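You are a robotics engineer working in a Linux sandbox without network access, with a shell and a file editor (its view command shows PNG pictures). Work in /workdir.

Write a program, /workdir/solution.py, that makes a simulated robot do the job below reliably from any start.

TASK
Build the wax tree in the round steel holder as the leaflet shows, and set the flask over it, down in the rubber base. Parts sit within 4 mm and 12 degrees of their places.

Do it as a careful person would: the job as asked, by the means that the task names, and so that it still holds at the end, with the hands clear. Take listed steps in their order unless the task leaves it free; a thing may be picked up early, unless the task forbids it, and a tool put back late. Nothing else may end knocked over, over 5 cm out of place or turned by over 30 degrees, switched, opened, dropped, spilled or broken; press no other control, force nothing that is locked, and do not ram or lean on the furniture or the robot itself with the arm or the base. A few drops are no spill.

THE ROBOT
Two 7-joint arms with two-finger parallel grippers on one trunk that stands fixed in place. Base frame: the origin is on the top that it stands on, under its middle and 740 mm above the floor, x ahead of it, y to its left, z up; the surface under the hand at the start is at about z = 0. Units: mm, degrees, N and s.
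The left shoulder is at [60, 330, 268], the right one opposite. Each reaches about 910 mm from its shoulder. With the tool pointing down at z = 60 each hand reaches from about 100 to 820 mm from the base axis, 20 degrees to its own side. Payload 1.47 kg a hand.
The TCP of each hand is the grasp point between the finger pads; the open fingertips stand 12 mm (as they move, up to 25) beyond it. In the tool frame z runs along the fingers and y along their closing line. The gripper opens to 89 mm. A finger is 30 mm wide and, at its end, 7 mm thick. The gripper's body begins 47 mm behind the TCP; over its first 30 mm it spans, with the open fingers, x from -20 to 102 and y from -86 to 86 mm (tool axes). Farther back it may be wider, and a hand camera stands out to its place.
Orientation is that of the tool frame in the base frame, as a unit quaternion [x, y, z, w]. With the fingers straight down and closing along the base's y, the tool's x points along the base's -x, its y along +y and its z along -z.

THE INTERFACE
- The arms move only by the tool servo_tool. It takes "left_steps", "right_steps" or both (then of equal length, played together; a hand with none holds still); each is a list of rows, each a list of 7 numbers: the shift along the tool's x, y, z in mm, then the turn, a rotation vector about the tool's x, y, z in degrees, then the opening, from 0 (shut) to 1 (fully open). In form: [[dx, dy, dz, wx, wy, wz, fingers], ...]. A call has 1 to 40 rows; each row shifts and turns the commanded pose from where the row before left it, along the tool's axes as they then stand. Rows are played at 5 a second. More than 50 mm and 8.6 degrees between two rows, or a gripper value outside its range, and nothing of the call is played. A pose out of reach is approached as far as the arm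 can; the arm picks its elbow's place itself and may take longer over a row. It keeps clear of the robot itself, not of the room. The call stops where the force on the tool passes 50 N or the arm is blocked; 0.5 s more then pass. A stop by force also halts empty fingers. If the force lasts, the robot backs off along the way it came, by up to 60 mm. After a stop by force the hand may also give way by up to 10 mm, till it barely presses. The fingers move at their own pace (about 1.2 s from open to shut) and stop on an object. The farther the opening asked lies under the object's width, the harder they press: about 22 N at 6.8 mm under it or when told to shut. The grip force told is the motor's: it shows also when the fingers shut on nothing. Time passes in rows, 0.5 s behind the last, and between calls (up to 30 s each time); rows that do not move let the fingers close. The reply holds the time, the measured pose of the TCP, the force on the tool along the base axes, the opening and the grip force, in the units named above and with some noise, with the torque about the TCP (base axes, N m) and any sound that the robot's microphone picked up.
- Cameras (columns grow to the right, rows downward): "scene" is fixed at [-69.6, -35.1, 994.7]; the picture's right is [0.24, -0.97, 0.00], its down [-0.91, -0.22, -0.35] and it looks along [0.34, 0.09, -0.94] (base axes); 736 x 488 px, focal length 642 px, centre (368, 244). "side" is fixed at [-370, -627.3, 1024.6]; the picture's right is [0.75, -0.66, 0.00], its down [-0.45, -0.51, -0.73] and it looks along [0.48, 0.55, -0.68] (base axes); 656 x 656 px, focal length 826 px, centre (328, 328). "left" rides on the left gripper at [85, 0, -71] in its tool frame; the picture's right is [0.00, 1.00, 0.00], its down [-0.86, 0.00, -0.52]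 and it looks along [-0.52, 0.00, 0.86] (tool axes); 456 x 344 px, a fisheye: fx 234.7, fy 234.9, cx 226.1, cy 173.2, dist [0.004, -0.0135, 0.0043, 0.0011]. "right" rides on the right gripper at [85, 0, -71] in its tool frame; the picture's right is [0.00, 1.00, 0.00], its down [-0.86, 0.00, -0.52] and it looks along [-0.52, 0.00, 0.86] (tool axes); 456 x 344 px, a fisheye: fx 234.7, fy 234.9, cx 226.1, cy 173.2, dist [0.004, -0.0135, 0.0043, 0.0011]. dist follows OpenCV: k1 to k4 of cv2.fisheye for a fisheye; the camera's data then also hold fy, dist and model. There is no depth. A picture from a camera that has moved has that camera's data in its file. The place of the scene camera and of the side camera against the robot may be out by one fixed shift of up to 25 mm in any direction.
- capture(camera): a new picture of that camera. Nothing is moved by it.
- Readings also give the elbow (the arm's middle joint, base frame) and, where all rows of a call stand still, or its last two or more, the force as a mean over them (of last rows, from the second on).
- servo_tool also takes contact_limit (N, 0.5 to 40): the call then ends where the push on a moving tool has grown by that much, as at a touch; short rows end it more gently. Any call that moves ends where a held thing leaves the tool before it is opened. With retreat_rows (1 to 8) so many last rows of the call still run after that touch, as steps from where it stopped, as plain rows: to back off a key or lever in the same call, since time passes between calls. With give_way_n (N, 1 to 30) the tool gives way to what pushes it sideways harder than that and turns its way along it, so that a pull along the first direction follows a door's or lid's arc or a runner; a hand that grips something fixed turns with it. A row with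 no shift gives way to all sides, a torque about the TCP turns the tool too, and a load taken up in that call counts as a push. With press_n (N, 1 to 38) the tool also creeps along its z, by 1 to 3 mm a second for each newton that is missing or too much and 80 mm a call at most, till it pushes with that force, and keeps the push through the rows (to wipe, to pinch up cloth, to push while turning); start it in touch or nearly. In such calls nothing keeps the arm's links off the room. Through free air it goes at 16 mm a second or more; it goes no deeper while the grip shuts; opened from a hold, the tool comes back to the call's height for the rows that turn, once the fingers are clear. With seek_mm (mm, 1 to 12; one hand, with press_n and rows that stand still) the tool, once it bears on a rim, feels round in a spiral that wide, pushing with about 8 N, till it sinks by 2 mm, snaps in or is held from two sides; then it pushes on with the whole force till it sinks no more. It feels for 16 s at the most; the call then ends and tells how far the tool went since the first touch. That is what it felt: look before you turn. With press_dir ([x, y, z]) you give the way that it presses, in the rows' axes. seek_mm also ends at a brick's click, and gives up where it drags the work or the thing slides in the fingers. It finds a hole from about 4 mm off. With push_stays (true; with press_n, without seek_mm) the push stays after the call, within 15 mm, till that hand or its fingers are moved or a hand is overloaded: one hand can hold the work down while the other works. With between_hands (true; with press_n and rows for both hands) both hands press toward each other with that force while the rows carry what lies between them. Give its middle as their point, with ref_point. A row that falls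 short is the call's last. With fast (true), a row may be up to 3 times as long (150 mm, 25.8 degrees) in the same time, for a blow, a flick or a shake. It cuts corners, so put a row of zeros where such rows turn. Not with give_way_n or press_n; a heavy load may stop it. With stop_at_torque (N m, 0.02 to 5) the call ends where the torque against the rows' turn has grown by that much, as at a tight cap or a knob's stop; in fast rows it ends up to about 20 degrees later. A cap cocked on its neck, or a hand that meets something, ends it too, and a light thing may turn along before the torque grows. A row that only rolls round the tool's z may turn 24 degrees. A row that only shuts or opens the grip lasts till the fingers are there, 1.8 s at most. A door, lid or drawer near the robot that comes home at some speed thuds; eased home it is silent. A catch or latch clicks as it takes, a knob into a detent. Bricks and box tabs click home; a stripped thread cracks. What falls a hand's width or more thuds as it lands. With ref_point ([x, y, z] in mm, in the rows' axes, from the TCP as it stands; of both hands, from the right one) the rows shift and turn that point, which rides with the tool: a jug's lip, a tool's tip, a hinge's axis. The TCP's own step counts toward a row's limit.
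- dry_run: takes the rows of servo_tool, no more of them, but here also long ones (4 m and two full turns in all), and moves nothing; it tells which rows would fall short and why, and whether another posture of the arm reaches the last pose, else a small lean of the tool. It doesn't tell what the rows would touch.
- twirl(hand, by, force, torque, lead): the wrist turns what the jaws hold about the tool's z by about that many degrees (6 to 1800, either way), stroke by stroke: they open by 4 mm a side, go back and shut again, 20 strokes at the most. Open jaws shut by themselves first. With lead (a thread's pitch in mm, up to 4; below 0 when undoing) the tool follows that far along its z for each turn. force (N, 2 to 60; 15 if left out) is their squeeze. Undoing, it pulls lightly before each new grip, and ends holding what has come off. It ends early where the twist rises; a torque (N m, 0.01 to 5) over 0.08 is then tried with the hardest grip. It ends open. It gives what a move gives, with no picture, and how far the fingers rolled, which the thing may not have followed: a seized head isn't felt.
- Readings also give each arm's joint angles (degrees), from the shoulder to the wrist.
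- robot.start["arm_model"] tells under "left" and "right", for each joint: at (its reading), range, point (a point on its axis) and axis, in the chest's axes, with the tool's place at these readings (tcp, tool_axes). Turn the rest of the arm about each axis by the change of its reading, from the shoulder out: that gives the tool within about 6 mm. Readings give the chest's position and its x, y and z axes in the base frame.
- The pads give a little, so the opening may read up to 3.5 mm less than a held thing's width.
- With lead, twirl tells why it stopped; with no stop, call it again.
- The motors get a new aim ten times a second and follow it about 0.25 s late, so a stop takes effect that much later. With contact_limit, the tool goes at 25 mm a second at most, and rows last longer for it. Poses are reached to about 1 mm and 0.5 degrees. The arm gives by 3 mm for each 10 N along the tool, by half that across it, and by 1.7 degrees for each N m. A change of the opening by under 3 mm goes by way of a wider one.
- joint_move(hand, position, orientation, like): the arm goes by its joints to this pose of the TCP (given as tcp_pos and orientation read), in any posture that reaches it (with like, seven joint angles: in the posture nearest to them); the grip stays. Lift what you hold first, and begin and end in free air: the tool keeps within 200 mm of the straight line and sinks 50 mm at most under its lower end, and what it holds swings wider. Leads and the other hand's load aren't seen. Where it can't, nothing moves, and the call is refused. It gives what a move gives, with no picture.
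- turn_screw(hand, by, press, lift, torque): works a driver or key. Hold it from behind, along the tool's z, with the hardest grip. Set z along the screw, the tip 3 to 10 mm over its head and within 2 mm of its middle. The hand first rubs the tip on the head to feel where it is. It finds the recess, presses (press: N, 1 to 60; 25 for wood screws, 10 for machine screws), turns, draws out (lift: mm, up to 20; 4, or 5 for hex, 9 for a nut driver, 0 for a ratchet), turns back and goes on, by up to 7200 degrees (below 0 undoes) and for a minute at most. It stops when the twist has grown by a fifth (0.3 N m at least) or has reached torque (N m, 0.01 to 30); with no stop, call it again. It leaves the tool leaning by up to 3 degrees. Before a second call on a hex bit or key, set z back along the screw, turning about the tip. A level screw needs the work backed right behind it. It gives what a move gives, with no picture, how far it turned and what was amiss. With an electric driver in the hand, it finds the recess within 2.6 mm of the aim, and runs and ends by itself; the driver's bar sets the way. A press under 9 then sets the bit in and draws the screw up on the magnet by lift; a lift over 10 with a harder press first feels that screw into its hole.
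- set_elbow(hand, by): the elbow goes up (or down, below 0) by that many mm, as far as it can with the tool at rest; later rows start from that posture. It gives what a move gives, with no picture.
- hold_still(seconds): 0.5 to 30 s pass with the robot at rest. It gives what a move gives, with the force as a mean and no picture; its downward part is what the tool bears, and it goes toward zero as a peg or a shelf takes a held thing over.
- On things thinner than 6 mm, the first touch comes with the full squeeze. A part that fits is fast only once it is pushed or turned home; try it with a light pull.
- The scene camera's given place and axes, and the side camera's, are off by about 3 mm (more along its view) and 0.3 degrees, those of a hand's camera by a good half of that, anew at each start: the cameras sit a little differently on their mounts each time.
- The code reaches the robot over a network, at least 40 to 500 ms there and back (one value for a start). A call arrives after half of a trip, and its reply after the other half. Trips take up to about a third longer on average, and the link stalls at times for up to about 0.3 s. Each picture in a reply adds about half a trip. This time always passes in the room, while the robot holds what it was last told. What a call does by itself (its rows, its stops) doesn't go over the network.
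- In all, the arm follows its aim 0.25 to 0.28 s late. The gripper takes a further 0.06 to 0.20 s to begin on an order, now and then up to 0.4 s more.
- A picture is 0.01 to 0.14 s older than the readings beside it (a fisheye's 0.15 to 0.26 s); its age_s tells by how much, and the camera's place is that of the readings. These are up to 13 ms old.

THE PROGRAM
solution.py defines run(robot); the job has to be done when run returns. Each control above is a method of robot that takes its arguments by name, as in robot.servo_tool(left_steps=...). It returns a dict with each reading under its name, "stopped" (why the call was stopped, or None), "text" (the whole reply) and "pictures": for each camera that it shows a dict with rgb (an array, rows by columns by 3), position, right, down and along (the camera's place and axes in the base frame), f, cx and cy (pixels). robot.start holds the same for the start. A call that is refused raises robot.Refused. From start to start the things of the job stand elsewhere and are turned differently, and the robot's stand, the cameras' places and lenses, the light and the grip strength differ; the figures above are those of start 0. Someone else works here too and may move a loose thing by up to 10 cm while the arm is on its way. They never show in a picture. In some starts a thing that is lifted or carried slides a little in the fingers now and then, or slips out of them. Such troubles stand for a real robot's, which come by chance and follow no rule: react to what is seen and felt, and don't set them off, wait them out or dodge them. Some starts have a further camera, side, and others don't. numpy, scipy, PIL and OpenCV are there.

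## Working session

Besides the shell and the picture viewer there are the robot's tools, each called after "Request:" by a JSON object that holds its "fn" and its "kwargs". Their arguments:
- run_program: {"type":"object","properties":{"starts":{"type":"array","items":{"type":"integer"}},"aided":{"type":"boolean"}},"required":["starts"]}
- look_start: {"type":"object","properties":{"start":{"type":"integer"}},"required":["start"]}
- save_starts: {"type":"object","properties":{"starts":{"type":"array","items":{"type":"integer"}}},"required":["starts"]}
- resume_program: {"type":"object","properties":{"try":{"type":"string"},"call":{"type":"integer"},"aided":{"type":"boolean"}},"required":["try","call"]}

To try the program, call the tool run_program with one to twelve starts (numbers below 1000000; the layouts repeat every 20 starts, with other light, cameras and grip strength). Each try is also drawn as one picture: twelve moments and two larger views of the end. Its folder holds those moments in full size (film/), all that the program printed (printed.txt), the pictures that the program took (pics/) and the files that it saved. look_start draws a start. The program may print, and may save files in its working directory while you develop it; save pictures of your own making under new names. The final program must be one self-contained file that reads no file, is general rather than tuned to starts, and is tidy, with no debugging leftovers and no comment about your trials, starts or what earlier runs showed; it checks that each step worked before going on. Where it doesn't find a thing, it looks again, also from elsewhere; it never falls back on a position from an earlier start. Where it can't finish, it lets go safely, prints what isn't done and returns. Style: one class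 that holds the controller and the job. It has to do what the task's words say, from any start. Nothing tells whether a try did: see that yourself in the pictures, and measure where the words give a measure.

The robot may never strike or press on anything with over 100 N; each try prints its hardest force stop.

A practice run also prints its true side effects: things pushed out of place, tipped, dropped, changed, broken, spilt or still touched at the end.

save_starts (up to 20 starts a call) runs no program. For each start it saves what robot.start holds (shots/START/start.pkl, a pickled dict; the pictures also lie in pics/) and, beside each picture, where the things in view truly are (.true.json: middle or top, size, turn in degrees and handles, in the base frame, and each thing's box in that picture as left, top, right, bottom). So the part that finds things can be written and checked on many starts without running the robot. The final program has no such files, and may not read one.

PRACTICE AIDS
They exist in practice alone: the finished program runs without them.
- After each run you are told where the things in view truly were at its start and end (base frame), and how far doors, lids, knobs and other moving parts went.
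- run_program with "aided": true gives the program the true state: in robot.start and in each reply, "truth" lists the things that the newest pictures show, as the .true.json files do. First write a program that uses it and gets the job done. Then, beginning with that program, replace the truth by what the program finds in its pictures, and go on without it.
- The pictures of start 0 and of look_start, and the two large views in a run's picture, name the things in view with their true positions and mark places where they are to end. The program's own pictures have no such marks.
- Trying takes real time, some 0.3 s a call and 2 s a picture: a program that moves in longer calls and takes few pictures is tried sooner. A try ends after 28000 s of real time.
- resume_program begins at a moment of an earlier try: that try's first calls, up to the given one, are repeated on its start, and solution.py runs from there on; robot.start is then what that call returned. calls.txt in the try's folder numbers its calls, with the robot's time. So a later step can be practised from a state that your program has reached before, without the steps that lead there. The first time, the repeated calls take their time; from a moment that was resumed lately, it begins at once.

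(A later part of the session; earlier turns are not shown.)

View /workdir/runs/019_start9/film.png

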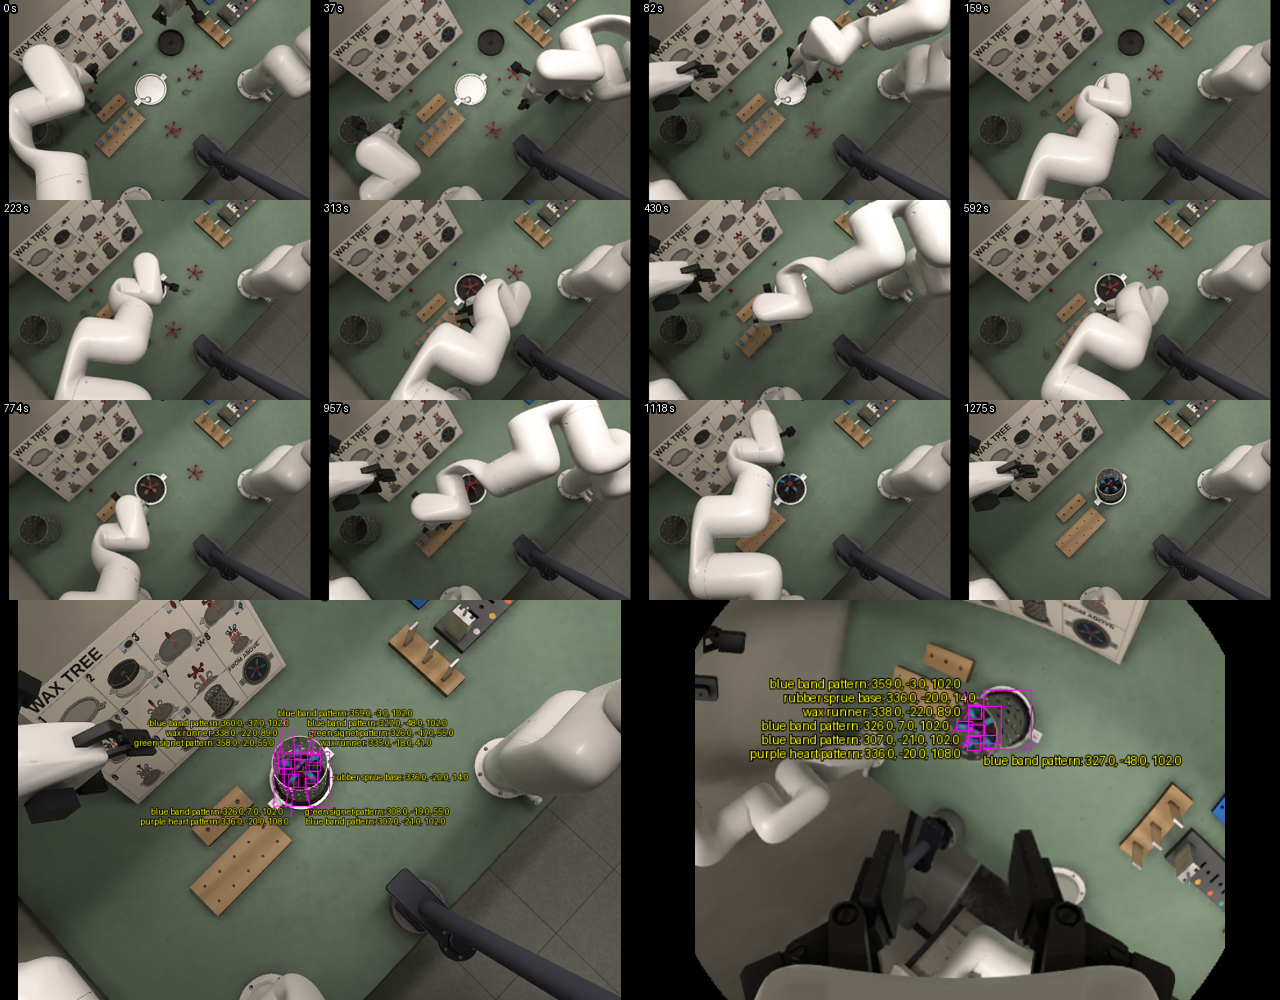

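```bash
cd /workdir && wc -l src/*.py && cat src/1_geometry.py src/2_shapes.py src/2b_holds.py
```

```text
  195 src/1_geometry.py
  147 src/2_shapes.py
  103 src/2b_holds.py
  318 src/3_vision.py
  243 src/4_motion.py
  178 src/5_stock.py
  218 src/6_look.py
  147 src/7_plan.py
  210 src/8_handle.py
  124 src/9_job.py
 1883 total
"""Builds the wax tree in the steel holder and sets the flask over it.

Lengths are in mm, angles in degrees, poses are 4 x 4 matrices in the base frame.
"""
import contextlib
import itertools
from types import SimpleNamespace

import cv2
import numpy as np
from scipy.ndimage import gaussian_filter1d
from scipy.sparse.csgraph import dijkstra
from scipy.spatial import cKDTree
from scipy.spatial.transform import Rotation

# ---------------------------------------------------------------- geometry

X, Y, Z = np.eye(3)
DOWN = np.diag([-1.0, 1, -1])
norm, inv = np.linalg.norm, np.linalg.inv


def axis_turn(i, j, degrees):
    a = np.radians(degrees)
    R = np.zeros(np.shape(a) + (3, 3))
    R[..., 3 - i - j, 3 - i - j] = 1
    R[..., i, i] = R[..., j, j] = np.cos(a)
    R[..., j, i], R[..., i, j] = np.sin(a), -np.sin(a)
    return R


def rx(degrees):
    return axis_turn(1, 2, degrees)


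def ry(degrees):
    return axis_turn(2, 0, degrees)


def rz(degrees):
    return axis_turn(0, 1, degrees)


def turn(vector):
    return Rotation.from_rotvec(vector, degrees=True).as_matrix()


def turn_vector(R):
    return Rotation.from_matrix(R).as_rotvec(degrees=True)


def pose(R=np.eye(3), p=(0, 0, 0)):
    T = np.zeros(np.shape(R)[:-2] + (4, 4))
    T[..., :3, :3], T[..., :3, 3], T[..., 3, 3] = R, p, 1
    return T


def shifted(T, by):
    return pose(T[:3, :3], T[:3, 3] + by)


def apply(T, points):
    return np.asarray(points, float) @ T[:3, :3].T + T[:3, 3]


def wrap(degrees, period=360):
    return (degrees + period / 2) % period - period / 2


def heading(vector):
    return np.degrees(np.arctan2(vector[1], vector[0]))


def angle(a, b):
    return np.degrees(np.arccos(np.clip(a @ b / norm(a) / norm(b), -1, 1)))


def alike(A, B, shift, spin):
    return norm(A[:3, 3] - B[:3, 3]) < shift and norm(turn_vector(A[:3, :3].T @ B[:3, :3])) < spin


def tool_axes(yaw, tilt=0):
    """Fingers down, the camera looking towards yaw; a tilt swings the fingers that way."""
    return rz(yaw) @ ry(-tilt) @ DOWN


# ---------------------------------------------------------------- the arms

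HANDS = ("left", "right")
OTHER = {"left": "right", "right": "left"}
MIRROR = {"left": np.diag([1.0, -1, 1]), "right": np.eye(3)}
SHOULDER, UPPER_ARM = np.array([60, -330, 268.0]), np.array([52.5, 0, 293])
FOREARM, WRIST = np.array([-77.5, 0, 342.5]), np.array([-76, 0, 246.8])
FLANGE = np.diag([-1.0, -1, 1])
LOW = np.array([-175, -116, -175, -3, -175, -95, -175])
HIGH = np.array([175, 118, 175, 181, 175, 178, 175])
EASY, EASY_SPAN = np.array([0, 0, 0, 100, 0, 55, 0]), np.array([110, 85, 110, 68, 130, 95, 155])
# The camera of a parked arm sees what the other arm holds up: along the closing line, and across it.
PARKED = np.array([0.0, -12, 2, 100, 33, 100, -15])
SHOWN = np.array([[36.0, -4, 4, 95, 15, 62, 55], [36, -4, 4, 95, 15, 62, 145]])
FOOTPRINTS = [(0, 0, 60), (60, 330, 70), (60, -330, 70)]
# Balls that cover the right arm: link, centre in the link's frame, radius. Link 0 is its foot, link 6 the hand.
BALLS = np.array([
    (0, 16, 0, -208, 63), (0, 16, 0, -160, 63), (0, 16, 0, -112, 63), (0, 0, 0, -60, 52),
    (0, 0, 0, 0, 54), (1, 0, 95, 0, 48), (1, 0, 95, 55, 48), (1, 0, 80, 110, 48),
    (1, 0, 0, 130, 48), (1, 0, 0, 180, 48), (2, 26, 0, 240, 48), (2, 52, 0, 293, 48),
    (3, 0, -90, 0, 46), (3, -77, -90, 0, 46), (3, -77, -50, 77, 45), (3, -77, 0, 127, 45),
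    (4, 0, 0, -165, 44), (4, 0, -30, -120, 40), (4, 0, -65, -70, 34), (4, 0, -75, 0, 36),
    (5, 0, 0, 0, 45), (5, -5, 45, 0, 42), (5, -76, 15, -15, 46), (5, -76, 0, 35, 44),
    (5, -76, 0, 80, 42), (6, -10, 0, -115, 52), (6, 0, 35, -65, 38), (6, 0, -35, -65, 38),
    (6, 0, 0, 3, 36), (6, 50, 0, -105, 18), (6, 88, 0, -76, 22)], float)
LINK, RADIUS = BALLS[:, 0].astype(int), BALLS[:, 4]


def forward(hand, q):
    """The tool poses and the centres of the covering balls for rows of joint angles."""
    q = np.atleast_2d(q)
    R, frames = np.eye(3), []
    for k, about in enumerate((rz, ry, rz, ry, rz, ry, rz)):
        R = R @ about(q[:, k])
        frames.append(R)
    frames[0], frames[6] = rz(np.zeros(len(q))), R @ FLANGE
    shoulder = np.tile(SHOULDER, (len(q), 1))
    elbow = shoulder + frames[2] @ UPPER_ARM
    wrist = elbow + frames[3] @ FOREARM
    tcp = wrist + frames[5] @ WRIST
    origins = np.array([shoulder, shoulder, shoulder, elbow, wrist, wrist, tcp])
    centres = np.einsum("bnij,bj->nbi", np.array(frames)[LINK], BALLS[:, 1:4])
    M = MIRROR[hand]
    return pose(M @ frames[6] @ M, tcp @ M), (centres + origins[LINK].swapaxes(0, 1)) @ M


def inverse(hand, T, spare=4):
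    """All postures for a tool pose, in steps of the last joint, that keep off the joint limits."""
    M = MIRROR[hand]
    q7 = np.arange(-171.0, 172, 1.5)
    R6 = M @ T[:3, :3] @ M @ FLANGE @ rz(-q7)
    reach = M @ T[:3, 3] - R6 @ WRIST - SHOULDER
    a, b = norm(UPPER_ARM), norm(FOREARM)
    bend = ((reach ** 2).sum(1) - a * a - b * b) / (2 * a * b)
    ok = abs(bend) < 0.985
    q7, R6, reach = q7[ok], R6[ok], reach[ok]
    q4 = np.degrees(np.arccos(bend[ok])) + angle(UPPER_ARM, FOREARM)
    w4, w6 = ry(-q4) @ UPPER_ARM + FOREARM, np.einsum("nji,nj->ni", R6, reach)
    with np.errstate(invalid="ignore"):
        spread = np.arccos(w4[:, 2] / np.hypot(w6[:, 0], w6[:, 2]))
    found = []
    for wrist_side, shoulder_side in itertools.product((1, -1), repeat=2):
        q6 = wrap(np.degrees(wrist_side * spread - np.arctan2(w6[:, 0], w6[:, 2])))
        q5 = wrap(heading(w4.T) - heading(np.einsum("nij,nj->in", ry(q6), w6)))
        R3 = R6 @ ry(-q6) @ rz(-q5) @ ry(-q4)
        q1 = heading(shoulder_side * R3[:, :2, 2].T)
        q2 = shoulder_side * np.degrees(np.arccos(np.clip(R3[:, 2, 2], -1, 1)))
        q3 = heading(shoulder_side * (R3[:, 2, :2] * [-1, 1]).T)
        found.append(np.stack([q1, q2, q3, q4, q5, q6, q7], 1))
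    q = np.concatenate(found)
    return q[((q > LOW + spare) & (q < HIGH - spare)).all(1)]


def finger_reach(opening):
    """How far the fingertips stand beyond the TCP."""
    return np.interp(opening, [0, 8, 22, 44.6, 66.6, 89], [24.8, 25.4, 25.3, 23.6, 19.7, 12.2])


def hand_boxes(opening):
    """Boxes (lowest and highest corner, tool frame) that cover the hand; the first four are fingers."""
    h, t = opening / 2, finger_reach(opening)
    side = np.array([[(-15, h, t - 40), (15, h + 7, t)],
                     [(-8.5, h + 7, t - 40), (8.5, h + 13.5, t - 9.5)],
                     [(-14, h + 1, -50), (14, h + 20, t - 40)],
                     [(-9, h + 13, -88), (9, 56 + 0.7 * h, t - 55)]])
    mirrored = np.sort(side * [1, -1, 1], axis=1)
    body = np.array([[(-24, -52, -85), (29, 52, -46)], [(-38, -52, -165), (38, 52, -85)],
                     [(-57, -19, -145), (-30, 19, -82)], [(29, -7, -130), (78, 7, -80)],
                     [(70, -13, -95), (107, 13, -58)]])
    return np.concatenate([side[:2], mirrored[:2], side[2:], mirrored[2:], body])


def corners(boxes):
    picks = np.array(list(itertools.product((0, 1), repeat=3)))
    return np.asarray(boxes, float)[..., picks, [0, 1, 2]]


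def bounds(points):
    return np.array([[points.min(0), points.max(0)]])


def box_gaps(boxes, points):
    """For each box the distance to the nearest point, below 0 where one lies inside."""
    if not len(points):
        return np.full(len(boxes), 99.0)
    d = np.maximum(boxes[:, None, 0] - points, points - boxes[:, None, 1])
    return (norm(np.maximum(d, 0), axis=2) + np.minimum(d.max(2), 0)).min(1)


# ---------------------------------------------------------------- the things

def circle(r, z, x=0.0, n=24):
    a = np.linspace(0, 2 * np.pi, n, endpoint=False)
    return np.stack([x + r * np.cos(a), r * np.sin(a), np.full(n, z)], 1)


def lathe(profile, x=0.0, n=20):
    return np.concatenate([circle(r, z, x, n) for r, z in profile])


def turned_skin(profile, step, x=0.0):
    """Points on the surface that a profile of (radius, height) sweeps out."""
    rings = []
    for a, b in zip(profile, profile[1:]):
        for r, z in np.linspace(a, b, int(norm(np.subtract(a, b)) / step) + 2):
            rings.append(circle(r, z, x, int(2 * np.pi * r / step) + 1))
    return np.concatenate(rings)


def box_skin(low, high, step):
    """Points on the top and the sides of a box."""
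    axes = [np.linspace(a, b, int((b - a) / step) + 2) for a, b in zip(low, high)]
    P = np.stack(np.meshgrid(*axes), -1).reshape(-1, 3)
    return P[(P[:, :2] == low[:2]).any(1) | (P == high).any(1)]


def shape(colour, hulls, skin, middle, period=0, rims=()):
    """A model: convex pieces, surface points, the height of its middle, its turn symmetry."""
    ends = np.cumsum([0] + [len(piece) for piece in (*hulls, *rims)])
    pieces = [np.arange(a, b) for a, b in zip(ends, ends[1:])]
    points = np.concatenate([*hulls, *rims])
    boxes = np.concatenate([bounds(np.concatenate(part)) for part in (hulls[:-1], hulls[-1:]) if part])
    return SimpleNamespace(
        colour=colour, points=points, boxes=boxes + [[-1], [1]], hulls=pieces[:len(hulls)], rims=pieces[len(hulls):],
        skin=np.concatenate(skin), middle=middle * Z, period=period,
        size=norm(points - middle * Z, axis=1).max(), height=points[:, 2].max())


def trunk_shape(length):
    pin = [(2.7, 0), (3.5, 0.8), (3.5, length - 0.8), (2.7, length)]
    body = [(5.95, 7.8), (5.95, length - 7.8)]
    skin = turned_skin(pin[:2] + body + pin[2:] + [(0, length)], 2.5)
    return shape("red", [lathe(pin), lathe(body)], [skin], length / 2)


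def runner_shape():
    hub, socket = [(7.5, 0), (7.5, 18)], [(5.15, 0), (5.15, 10.6)]
    arm = lathe([(2.85, 5), (2.85, 26)], n=8)[:, ::-1] + 2.45 * Z
    hulls, skin = [lathe(hub)], [turned_skin(hub + [(4, 18)], 3)]
    for R in rz(72 * np.arange(5)):
        hulls += [lathe(socket, SOCKET_CIRCLE) @ R.T, arm @ R.T]
        skin += [turned_skin(socket + [(3, 10.6)], 3, SOCKET_CIRCLE) @ R.T,
                 box_skin((9, -2, 2.5), (23, 2, 5.3), 4) @ R.T]
    return shape("red", hulls, skin, 6, period=72)


def ring_cut(kind, a):
    """A ring's outer radius and half width at an angle from its top."""
    return [np.interp(abs(a), [0, 15, 30, 45, 60, 90, 180], row) for row in RINGS[kind][2:]]


def ring_shape(kind, colour):
    """A ring in the plane y = 0, on a stem."""
    (centre, inner, _, _), cuts = RINGS[kind], []
    for a in np.linspace(-180, 180, 25):
        r, w = ring_cut(kind, a)
        cut = [(0, s * y, z) for s in (1, -1)
               for y, z in ((w - 0.4, inner), (w, (inner + r) / 2), (w - 1.2, r))]
        cuts.append(cut @ ry(a).T + centre * Z)
    stem = [(1.3, 0), (2, 0.7), (2, centre - inner - 0.5)]
    hulls = [np.concatenate(cuts[k:k + 2]) for k in range(24)] + [lathe(stem, n=10)]
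    return shape(colour, hulls, cuts + [turned_skin(stem, 2.5)], centre, period=180)


def heart_shape():
    pin, collar = [(2.7, 0), (3.4, 0.7), (3.4, 8)], [(4.9, 7.8), (4.9, 9.3), (3.4, 15)]
    hulls = [lathe(pin), lathe(collar)]
    for side in (1, -1):
        lobe = np.vstack([circle(5.93, 0, 5.9 * side, 16)[:, [0, 2, 1]] + 30.1 * Z,
                          [(2.5, 0, 16), (-2.5, 0, 16)]])
        hulls.append(np.vstack([lobe + 2.9 * Y, lobe - 2.9 * Y]))
    skin = hulls[2:] + [turned_skin(pin + collar, 2.5), box_skin((-6, -2.9, 22), (6, 2.9, 33), 3)]
    return shape("purple", hulls, skin, 22, period=180)


def rack_shape(x, y):
    box = (-x, -y, 0), (x, y, 14.2)
    return shape("wood", [corners(box)], [box_skin(*box, 3.5)], 14, period=180)


def holder_shape():
    lug = (-11, -83.6, 0), (11, 83.6, 4.6)
    skin = [turned_skin([(63.8, 0), (63.8, 10.1), (58.5, 10.1), (57, 4), (0, 4)], 3),
            box_skin(*lug, 3.5)]
    skin += [turned_skin([(4.5, 7), (0, 7)], 3) + 74 * side * Y for side in (1, -1)]
    return shape("steel", [lathe([(63.8, 0), (63.8, 10.1)], n=72), corners(lug)], skin, 7, 180)


def base_shape():
    profile = [(55.9, 0), (55.9, 19), (51, 19), (51, 5), (8, 5), (8, 16), (4, 16)]
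    return shape("black", [lathe(profile[:2], n=72)], [turned_skin(profile, 4)], 10)


def flask_shape():
    wall = [(50, 0), (50, 130)]
    skin = [turned_skin(wall, 5), circle(48, 130, n=60)]
    return shape("grey", [lathe(wall, n=72)], skin, 65, rims=[circle(49, 130, n=72)])


SOCKET_CIRCLE = 29.0
# The rings: height of the centre, inner radius, and outer radii and half widths from top to stem.
RINGS = {"signet": (27, 9.55, [13.3, 13.9, 14.2, 13.5, 12.3, 11.6, 11.25], [5.25, 5.1, 4.8, 4.1, 3.3, 2.5, 2.4]),
         "band": (26.5, 9, [11.6] * 7, [4.4] * 7)}
SHAPES = {
    "holder": holder_shape(), "base": base_shape(), "flask": flask_shape(),
    "rack": rack_shape(39.2, 101), "block": rack_shape(24.5, 61),
    "short trunk": trunk_shape(27), "long trunk": trunk_shape(45),
    "runner": runner_shape(), "heart": heart_shape(),
    "signet": ring_shape("signet", "olive"), "band": ring_shape("band", "blue")}
COUNTS = {kind: 1 for kind in SHAPES} | {"signet": 5, "band": 5, "runner": 2}
ROUND = {"holder": (63.8, 10), "base": (55.9, 19), "flask": (49, 130)}
# The lean of each part's axis when it lies on its side.
LYING = {"signet": 85, "band": 90, "heart": 95, "short trunk": 90, "long trunk": 90}
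# How far a fit may shift and turn a thing: at rest, in any attitude, on its pin, rocking on its pin.
FLAT, FREE = [4, 4, 0.01, 0.01, 0.01, 10], [3, 3, 3, 10, 10, 10]
SEATED, ROCKING = [1, 1, 0.01, 0.01, 0.01, 6], [1, 1, 0.3, 6, 6, 6]
# The same between the pads, which close along y: held by flat faces, round the axis, by its edges.
BY_FACES, BY_SHAFT, BY_EDGES = [2, 0.15, 2, 0.3, 2, 0.3], [2, 0.15, 2, 0.3, 2, 8], [2, 0.5, 2, 3, 6, 3]
# Where the small wooden block is screwed down, from the holder.
BLOCK_PLACE = np.array([55.2, 164.8, 0])
# The mouths of the rack's holes, and the height at which a ring stands in one.
RACK_HOLES, IN_RACK = np.array([(x, y, 14.2) for x in (-20, 20) for y in range(-80, 81, 40)]), 6.3


def new_thing(kind, T, fixed=False):
    return SimpleNamespace(kind=kind, T=T, fixed=fixed, score=0, leans=False, views=[])


def middle_of(thing):
    return apply(thing.T, SHAPES[thing.kind].middle)


def skin_of(thing):
    return apply(thing.T, SHAPES[thing.kind].skin)



# ---------------------------------------------------------------- grips and seats

# How exactly a hold controls its part: to move it aside, to set it in a firm hole, in a loose socket.
ROUGH, FAIR, EXACT = range(3)


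def hold(frame, tilt, width, below, gap, slack, grade, cost=0):
    """A way to grip a part. The frame lies at the point to be gripped, z up, y along the closing line.

    The fingers reach `below` under that point; tilted, they do so with one corner. The result's
    grip is the part's pose in the tool frame.
    """
    R, a = tool_axes(0, tilt), np.radians(abs(tilt))
    inset = below / (np.sin(a) + np.cos(a))
    contact = np.array([np.sign(tilt) * (15 - inset), 0, finger_reach(width) - inset])
    return SimpleNamespace(grip=inv(frame @ pose(R, -R @ contact)), contact=contact, width=width,
                           opening=width + 2 * gap, slack=slack, grade=grade, cost=cost)


def upright_holds(tips, width, gap, yaw_step):
    slack = BY_FACES if yaw_step == 180 else BY_SHAFT
    return [hold(pose(rz(yaw), (tips + 6) * Z), tilt, width, 6, gap, slack, EXACT, 2 * abs(tilt))
            for yaw in range(0, 360, yaw_step) for tilt in (0, 22, -22, 38, -38)]


def lying_frames(height):
    for up, along in itertools.product((Y, -Y), (Z, -Z)):
        yield pose(np.array([along, np.cross(up, along), up]).T, height * Z)


def lying_holds(height, width, below):
    return [hold(frame, tilt, width, below, 3, BY_EDGES, FAIR, 30 + abs(abs(tilt) - 45))
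            for frame in lying_frames(height) for tilt in (0, 25, -25, 35, -35, 45, -45, 55, -55, 62, -62)]


def ring_holds(kind):
    """Holds for a lying ring: across it, askew across it, by its stem, or by its wall."""
    centre, inner, _, _ = RINGS[kind]
    holds = lying_holds(centre + 0.2, 23.2, 3.4)
    for frame, way, tilt in itertools.product(lying_frames(centre), (25, -25), (0, 40, -40)):
        holds.append(hold(frame @ pose(rz(way)), tilt, 23.5, 3.2, 3, BY_EDGES, ROUGH, 60))
    for frame, tilt in itertools.product(lying_frames(7), (32, -32, 45, -45, 58, -58)):
        holds.append(hold(frame, tilt, 4, 1.4, 3, BY_EDGES, ROUGH, 130))
    for a, up, along in itertools.product((0, 45, -45, 90, -90, 130, -130), (Y, -Y), (X, -X)):
        outer, half_width = ring_cut(kind, a)
        point = (inner - 0.9 + outer) / 2 * Z + (half_width - 2) * up
        frame = pose(ry(a), centre * Z) @ pose(np.array([along, np.cross(up, along), up]).T, point)
        holds += [hold(frame, tilt, outer - inner + 0.9, 2, 2.6, BY_EDGES, ROUGH, 110 + 2 * abs(abs(tilt) - 45))
                  for tilt in (33, -33, 45, -45, 58, -58)]
    skin = SHAPES[kind].skin
    return [grasp for grasp in holds if box_gaps(hand_boxes(grasp.opening), apply(grasp.grip, skin)).min() > 0.8]


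# Seen from the side, a held part appears this much farther from the hand's own camera than it is.
GAUGE_OFFSET = np.array([0.3, 0, -0.45])
# The opening of an empty hand that hovers over its work: wide enough to look between the fingers.
LOOKING = 50
HOLDS = {
    "base": upright_holds(7, 16, 5, 30),
    "short trunk": upright_holds(10, 11.9, 4, 30) + lying_holds(14, 11.9, 4.5),
    "long trunk": upright_holds(32, 11.9, 3, 18) + lying_holds(34, 11.9, 4.5),
    "runner": upright_holds(8.5, 14.5, 2.75, 18),
    "heart": upright_holds(27.4, 5.8, 3, 180) + lying_holds(30, 23.6, 2.6),
    "signet": upright_holds(31, 10.5, 2.5, 180) + ring_holds("signet"),
    "band": upright_holds(24, 8.8, 3, 180) + ring_holds("band"),
    "flask": [hold(pose(rz(yaw)) @ pose(p=(0, 47.8 * side, 106)), 0, 4.4, 6, 4, BY_EDGES, EXACT)
              for yaw in range(0, 360, 18) for side in (1, -1)]}


def new_seat(name, kind, on, height, depth, push, yaw=None, radius=0):
    """A part's place on another: its height there, how deep it goes in, how hard it may be pushed."""
    return SimpleNamespace(name=name, kind=kind, on=on, height=height, depth=depth, push=push,
                           yaw=yaw, radius=radius)


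def ring_seats(kind, runner):
    """The sockets in an order that keeps the loose runner in balance."""
    return [new_seat(f"{kind} {k + 1}", kind, runner, 2.6, 8, 3, yaw, SOCKET_CIRCLE)
            for k, yaw in enumerate((36, 180, -36, 108, -108))]


SEATS = [new_seat("rubber base", "base", "holder", 4, 6, 25),
         new_seat("short trunk", "short trunk", "rubber base", 9.3, 7, 20),
         new_seat("lower runner", "runner", "short trunk", 19.2, 7.8, 12, 180),
         *ring_seats("signet", "lower runner"),
         new_seat("long trunk", "long trunk", "lower runner", 10.2, 7.8, 12),
         new_seat("upper runner", "runner", "long trunk", 37.2, 7.8, 8, 180),
         *ring_seats("band", "upper runner"),
         new_seat("heart", "heart", "upper runner", 10.2, 7.8, 8, 90),
         new_seat("flask", "flask", "rubber base", 5, 14, 20)]
# After each stage the tree is checked, since the next one closes it in.
STAGES = SEATS[:8], SEATS[8:-1], SEATS[-1:]
# Where a part's foot is tried, from the aimed place, when it lands on the rim of its hole.
PROBES = [0 * X, *(1.3 * rz(a) @ X for a in (0, 180, 120, 300, 60, 240))]


def new_goal(T, cost, grade=ROUGH, depth=0, push=0, seat=None, rise=55):
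    """A pose for a part: on the mat, in a hole of some depth, or in its seat."""
    outward = rz(seat.yaw) @ X if seat and seat.radius else 0 * X
    return SimpleNamespace(T=T, cost=cost, grade=grade, depth=depth, push=push, seat=seat, rise=rise,
                           outward=outward)
```

```bash
cd /workdir && cat src/3_vision.py
```

```text
# ---------------------------------------------------------------- pictures

# The colours of the things as ratios to the colour of the mat.
COLOURS = {"red": (1.05, 0.35, 0.37), "purple": (0.76, 0.45, 0.95), "blue": (0.41, 0.72, 1.08),
           "olive": (0.56, 0.49, 0.37), "black": (0.43, 0.35, 0.41), "wood": (1.4, 0.95, 0.78)}
# Places of the cameras for an overview of the mat, with the hand's yaw and tilt.
STATIONS = {"right": [(370, -20, 330, 180, -10), (440, -70, 270, 180, -15), (440, -260, 270, 150, -15),
                      (290, -270, 270, 180, 0), (230, -130, 270, 180, 5)],
            "left": [(230, 110, 270, 180, 5), (300, 300, 270, 180, 5), (340, 400, 270, -140, -10),
                     (440, 320, 270, -170, -15), (440, 120, 270, 180, -15), (400, 200, 400, -150, -10)]}


def given_camera(picture):
    u, _, vt = np.linalg.svd(np.array([picture["right"], picture["down"], picture["along"]]).T)
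    return pose(u @ vt, picture["position"])


def make_view(picture, hand, camera, screens):
    """A picture with its camera; screens are the poses and boxes of the hands that may hide things."""
    rgb = np.asarray(picture["rgb"], np.float32)
    smooth = cv2.GaussianBlur(rgb, (0, 0), 2)[::4, ::4].reshape(-1, 3)
    smooth = smooth[smooth.min(1) > 25]
    green = smooth[:, 1] ** 2 / (smooth[:, 0] * smooth[:, 2])
    mat = np.median(smooth[green > np.percentile(green, 80)], axis=0)
    return SimpleNamespace(
        hand=hand, screens=screens, camera=camera, maps={}, open=None,
        focal=np.array([picture["f"], picture["fy"]]), dist=tuple(picture["dist"]),
        centre=np.array([picture["cx"], picture["cy"]]), colour=(rgb / mat).astype(np.float32))


def seen_from(view, T):
    """The same view in the frame to which T leads."""
    screens = [(T @ S, boxes) for S, boxes in view.screens]
    return SimpleNamespace(**vars(view) | {"camera": T @ view.camera, "screens": screens})


def behind(view, T, boxes):
    """The same view without what these boxes hide."""
    return SimpleNamespace(**vars(view) | {"screens": [*view.screens, (T, boxes)], "open": None})


def stretch(view, t):
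    (k1, k2, k3, k4), s = view.dist, t * t
    return 1 + s * (k1 + s * (k2 + s * (k3 + s * k4)))


def project(view, points):
    P = (points - view.camera[:3, 3]) @ view.camera[:3, :3]
    r = np.hypot(P[..., :1], P[..., 1:2]) + 1e-9
    t = np.minimum(np.arctan2(r, P[..., 2:]), 1.5)
    return view.centre + view.focal * P[..., :2] * (t * stretch(view, t) / r)


def sight_lines(view, pixels):
    xy = (np.asarray(pixels, float) - view.centre) / view.focal
    t = d = norm(xy, axis=-1, keepdims=True) + 1e-9
    for _ in range(5):
        t = d / stretch(view, t)
    return np.concatenate([xy / d * np.sin(t), np.cos(t)], -1) @ view.camera[:3, :3].T


def at_height(view, pixel, z):
    eye, line = view.camera[:3, 3], sight_lines(view, pixel)
    return eye + line * (z - eye[2]) / min(line[2], -0.05)


def sample(image, pixels, how=cv2.INTER_LINEAR):
    pixels = np.asarray(pixels, np.float32)
    return cv2.remap(image, pixels[..., 0], pixels[..., 1], how)


def in_sight(view, points, screens=()):
    """Which points lie inside the picture with no hand before them."""
    pixels = project(view, points)
    seen = ((pixels > 4) & (pixels < np.array(view.colour.shape[1::-1]) - 5)).all(1)
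    seen &= norm(pixels - view.centre, axis=1) < 228
    for T, boxes in (*view.screens, *screens):
        eye = (view.camera[:3, 3] - T[:3, 3]) @ T[:3, :3]
        lines = T[:3, :3].T @ (points - view.camera[:3, 3]).T + 1e-9
        low, high = (boxes - eye).transpose(1, 2, 0)[..., None] / lines[:, None]
        enter, leave = np.minimum(low, high).max(0), np.maximum(low, high).min(0)
        seen &= ~((enter < leave) & (enter > 0) & (enter < 1)).any(0)
    return seen


def open_area(view):
    """The pixels that show the table rather than a hand."""
    if view.open is None:
        height, width = view.colour.shape[:2]
        pixels = np.stack(np.meshgrid(np.arange(2, width, 4), np.arange(2, height, 4)), -1)
        lines = sight_lines(view, pixels.reshape(-1, 2))
        far = view.camera[:3, 3] + lines * view.camera[2, 3] / np.maximum(-lines[:, 2:], 0.2)
        seen = in_sight(view, far).reshape(pixels.shape[:2]).astype(np.uint8)
        view.open = cv2.resize(cv2.erode(seen, np.ones((3, 3))), (width, height)) > 0
    return view.open


def silhouette(model, pixels, margin):
    """The model's area in four times the picture's fineness, its corner, and the hulls' borders."""
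    corner = np.floor(pixels.min(0)) - margin
    width, height = (np.ceil(pixels.max(0)) + margin + 1 - corner).astype(int)
    mask, borders = np.zeros((4 * height, 4 * width), np.uint8), []
    fine = np.round(((pixels - corner) * 4 + 1.5) * 16).astype(np.int32)
    for hull in model.hulls:
        borders.append(hull[cv2.convexHull(fine[hull], returnPoints=False)[:, 0]])
        cv2.fillConvexPoly(mask, fine[borders[-1]], 1, cv2.LINE_8, 4)
    return mask, corner, borders


def outline(view, model, T):
    """Model points on the visible outline, and the outward direction in the picture at each."""
    pixels = project(view, apply(T, model.points))
    mask, corner, borders = silhouette(model, pixels, 4)
    a = np.concatenate(borders + model.rims)
    b = np.concatenate([np.append(k[1:], k[0]) for k in borders + model.rims])
    sides = pixels[b] - pixels[a]
    lengths = norm(sides, axis=1) + 1e-9
    way = np.concatenate([[0], np.cumsum(lengths)])
    stops = np.arange(0.75, way[-1], 1.5)
    k = np.searchsorted(way, stops) - 1
    share = ((stops - way[k]) / lengths[k])[:, None]
    normals = sides[k, ::-1] * [1, -1] / lengths[k, None]
    outer = np.ones(len(k), bool)
    for out in (0.6, 2):
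        probe = (pixels[a[k]] + sides[k] * share + out * normals - corner) * 4 + 2
        outer &= mask[probe[:, 1].astype(int), probe[:, 0].astype(int)] == 0
    outer |= k >= sum(map(len, borders))
    points = (model.points[a[k]] * (1 - share) + model.points[b[k]] * share)[outer]
    seen = in_sight(view, apply(T, points))
    return points[seen], normals[outer][seen]


def edge_offsets(view, pixels, normals, reach, colour):
    """How far along each normal the picture shows the thing's edge, and how clearly."""
    s = np.arange(-reach - 2, reach + 2.1, 0.5)
    profiles = sample(view.colour, pixels[:, None] + s[:, None] * normals[:, None], cv2.INTER_CUBIC)
    slopes = 2 * gaussian_filter1d(profiles, 1.2, axis=1, order=1)
    if colour in COLOURS:
        contrast = profiles[:, -4:].mean(1) - COLOURS[colour]
        slope = np.einsum("nsc,nc->ns", slopes, contrast) / (norm(contrast, axis=1)[:, None] + 0.15)
    elif colour == "steel" and reach >= 3:
        # Bare metal has many edges of light; only its border with the mat is one of hue.
        green = np.log(profiles.clip(0.05)) @ [-0.5, 1, -0.5]
        slope = 4 * gaussian_filter1d(green, 1.6, axis=1, order=1)
    else:
        slope = norm(slopes, axis=2)
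    k = (slope * np.exp(-0.5 * (s / reach) ** 2))[:, 4:-4].argmax(1) + 4
    rows = np.arange(len(k))
    for _ in range(2):
        k += (slope[rows, k + 1] > slope[rows, k]).astype(int) - (slope[rows, k - 1] > slope[rows, k])
    before, peak, after = slope[rows, k - 1], slope[rows, k], slope[rows, k + 1]
    bend = np.minimum(before - 2 * peak + after, -1e-6)
    return s[k] + 0.5 * np.clip(0.5 * (before - after) / bend, -1, 1), np.clip(peak / 0.1, 0, 1) ** 2


def edge_equations(view, thing, reach):
    """Linear equations for a shift and turn of the thing and of the camera, from its edges."""
    model = SHAPES[thing.kind]
    points, normals = outline(view, model, thing.T)
    if len(points) < 12:
        return None
    P = apply(thing.T, points)
    pixels = project(view, P)
    offsets, weights = edge_offsets(view, pixels, normals, reach, model.colour)
    G = ((project(view, P + 0.1 * np.eye(3)[:, None]) - pixels) * normals).sum(2).T / 0.1
    by_thing = np.hstack([G, np.radians(np.cross(P - apply(thing.T, model.middle), G))])
    G, P = G @ view.camera[:3, :3], apply(inv(view.camera), P)
    return by_thing, -np.hstack([G, np.radians(np.cross(P, G))]), offsets, weights


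def fit(things, views, slacks, reaches=(3, 2, 1.5, 1.5), cameras=()):
    """Moves the things, each within its slack, so that their outlines meet the pictures' edges.

    The mounts of the named cameras are fitted too; their corrections are returned.
    """
    slack = np.concatenate([*slacks, *[[1.5] * 3 + [0.2] * 3] * len(cameras)])
    moved, mounts = np.zeros(len(slack)), {hand: np.eye(4) for hand in cameras}
    for reach in reaches:
        blocks = []
        for (k, thing), view in itertools.product(enumerate(things), views):
            equations = edge_equations(view, thing, reach)
            if equations:
                J = np.zeros((len(equations[2]), len(slack) // 6, 6))
                J[:, k] = equations[0]
                if view.hand in cameras:
                    J[:, len(things) + cameras.index(view.hand)] = equations[1]
                blocks.append((J.reshape(len(J), -1), *equations[2:]))
        if not blocks:
            break
        J, offsets, weights = map(np.concatenate, zip(*blocks))
        step = np.zeros(len(slack))
        for _ in range(4):
            w = weights / (1 + ((offsets - J @ step) / (reach / 3)) ** 2) / (reach / 2) ** 2
            step = np.linalg.solve(J.T * w @ J + np.diag(slack ** -2.0),
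                                   J.T @ (w * offsets) - moved / slack ** 2)
        moved += step
        steps = step.reshape(-1, 2, 3)
        for thing, (shift, spin) in zip(things, steps):
            middle = apply(thing.T, SHAPES[thing.kind].middle)
            thing.T = pose(turn(spin), middle + shift) @ shifted(thing.T, -middle)
        for hand, (shift, spin) in zip(cameras, steps[len(things):]):
            mounts[hand] = mounts[hand] @ pose(turn(spin), shift)
            for view in views:
                if view.hand == hand:
                    view.camera = view.camera @ pose(turn(spin), shift)
    return mounts


def agreement(views, thing):
    """The share of the thing's outline that lies on clear edges."""
    found = [e for e in (edge_equations(view, thing, 1.5) for view in views) if e]
    return np.mean([np.mean(e[3] * np.exp(-e[2] ** 2)) for e in found] or [0])


def best_fit(kind, starts, views, slack):
    """The pose that the views give a thing; the later starting poses serve where the first fits badly."""
    trials = []
    for T in starts:
        trial = new_thing(kind, T)
        fit([trial], views, [slack], (4, 3, 2, 1.5, 1.5))
        trials.append((agreement(views, trial) - 0.1 * bool(trials), trial.T))
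        if trials[0][0] > 0.5:
            break
    return max(trials, key=lambda trial: trial[0])[1]


def turns_of(thing):
    """Starting poses for a fit: a runner may have spun on its axis."""
    return [thing.T @ pose(rz(a)) for a in (0, 12, -12, 24, -24, 36)[:6 if thing.kind == "runner" else 1]]


def colour_map(view, colour):
    """For each pixel how far it shows the colour, from 0 to 1."""
    if not view.maps:
        red, green, blue = cv2.split(np.log(cv2.GaussianBlur(view.colour, (0, 0), 0.6) + 0.06))
        yellow = 0.585 * (red - green) - 0.81 * (blue - green)
        pink = 0.81 * (red - green) + 0.585 * (blue - green)
        olive, dark = (cv2.morphologyEx(cv2.GaussianBlur(m, (0, 0), 0.5), cv2.MORPH_TOPHAT,
                                        np.ones((19, 19))) for m in (np.maximum(yellow, -0.02), -blue))
        warm = ((yellow > 0.25) & (pink > 0.12) & (green > -1.5)).astype(np.uint8)
        warm = cv2.dilate(cv2.erode(warm, np.ones((3, 3))), np.ones((9, 9)))
        neutral = (0.2 - abs(yellow)) / 0.08
        tests = {
            "olive": [(olive - 0.025) / 0.07, (dark - 0.05) / 0.2, (0.3 - 0.24 * warm - pink) / 0.06,
                      (green + 2.1) / 0.4],
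            "red": [(pink - 0.28) / 0.2, yellow / 0.15, (red + 1.8) / 0.3],
            "purple": [(pink - 0.28) / 0.2, -yellow / 0.1, (blue + 1.6) / 0.3],
            "blue": [(-yellow - 0.1) / 0.2, (0.3 - pink) / 0.2, (blue + 1.6) / 0.3],
            "wood": [(yellow - 0.15) / 0.1, (pink - 0.03) / 0.08, (0.45 - pink) / 0.1],
            "black": [(pink - 0.03) / 0.1, (-0.2 - green) / 0.2, (0.4 - pink) / 0.1],
            "steel": [np.maximum(pink - 0.1, blue / 3 - 0.15) / 0.08, neutral, (green + 0.6) / 0.3],
            "grey": [pink / 0.06, neutral, (0.2 - green) / 0.3]}
        view.maps = {name: np.clip(np.min(test, axis=0), 0, 1).astype(np.float32)
                     for name, test in tests.items()}
        lit = np.min([(yellow - 0.13) / 0.06, (0.09 - pink) / 0.04, (green + 0.6) / 0.2], axis=0)
        view.maps["olive"] = np.maximum(view.maps["olive"], np.minimum(lit, 1))
    return view.maps[colour]


def find_circles(views, radius, z):
    """The likeliest centres of a level circle of edges."""
    grid = np.stack(np.meshgrid(np.arange(-20.0, 700, 2.5), np.arange(-480.0, 600, 2.5), [z]), -1)[:, :, 0]
    dy, dx = np.mgrid[-30:31, -30:31] * 2.5
    ring = np.exp(-0.5 * ((np.hypot(dx, dy) - radius) / 2.5) ** 2)
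    ring, twice = ring / ring.sum(), 2 * np.arctan2(dy, dx)
    sums = np.zeros((3, *grid.shape[:2]))
    for view in views:
        pixels = project(view, grid)
        image = cv2.GaussianBlur(sample(np.log(view.colour + 0.1), pixels), (0, 0), 0.8)
        valid = sample(open_area(view).astype(np.float32), pixels) > 0.99
        valid &= norm(grid - view.camera[:3, 3], axis=2) < 2.5 * (view.camera[2, 3] - z)
        gy, gx = np.gradient(image, axis=(0, 1))
        xx, xy, yy = (np.einsum("ijc,ijc->ij", a, b) for a, b in ((gx, gx), (gx, gy), (gy, gy)))
        sums += valid * np.array([xx - yy, 2 * xy, xx + yy + 0.003]) / (xx + yy + 0.003)
    votes = cv2.filter2D(sums[0], -1, ring * np.cos(twice)) + cv2.filter2D(sums[1], -1, ring * np.sin(twice))
    votes /= cv2.filter2D(sums[2], -1, ring) + 0.7
    peaks = (votes == cv2.dilate(votes, np.ones((15, 15)))) & (votes > 0.1)
    return grid[peaks][np.argsort(-votes[peaks])[:5]] * [1, 1, 0]


def likeness(view, kind, T, search=1):
    """How well a thing's area and its colour in the picture agree, and the pose where they do best."""
    model = SHAPES[kind]
    mask, corner, _ = silhouette(model, project(view, apply(T, model.points)), 4)
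    area = cv2.resize(mask.astype(np.float32), None, fx=0.25, fy=0.25, interpolation=cv2.INTER_AREA)
    around = cv2.dilate((area > 0.2).astype(np.float32), np.ones((3, 3)), iterations=3)
    area = cv2.GaussianBlur(area, (0, 0), 0.8)
    size = np.array(area.shape[::-1]) + 2 * search
    window = cv2.warpAffine(colour_map(view, model.colour), np.c_[np.eye(2), search - corner], size)
    both = cv2.matchTemplate(window, area, cv2.TM_CCORR)
    score = 2 * both / (cv2.matchTemplate(window ** 2, around, cv2.TM_CCORR) + (area ** 2).sum())
    _, best, _, at = cv2.minMaxLoc(score)
    middle = apply(T, model.middle)
    return best, shifted(T, at_height(view, project(view, middle) + at - search, middle[2]) - middle)


def dark_spot(view, place, reach):
    """The middle of the small hole near a place on a level face, or None."""
    steps = np.arange(-reach - 6, reach + 6.1, 0.25)
    grid = place + np.stack(np.meshgrid(steps, steps, [0]), -1)[:, :, 0]
    image = np.log(sample(view.colour[..., 0], project(view, grid), cv2.INTER_CUBIC) + 0.1)
    depth = (cv2.GaussianBlur(image, (0, 0), 14) - cv2.GaussianBlur(image, (0, 0), 6))[24:-24, 24:-24]
    _, best, _, (column, row) = cv2.minMaxLoc(depth)
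    spot = grid[row + 24, column + 24]
    return spot if best > 0.1 and abs(spot - place).max() < reach else None


def covered(view, things, margin=0):
    """The pixels on which the things appear."""
    mask = np.zeros(view.colour.shape[:2], np.uint8)
    for thing in things:
        model = SHAPES[thing.kind]
        pixels = np.round(project(view, apply(thing.T, model.points))).astype(np.int32)
        for hull in model.hulls:
            cv2.fillConvexPoly(mask, cv2.convexHull(pixels[hull]), 1)
    return cv2.dilate(mask, np.ones((2 * margin + 1,) * 2)) > 0
```

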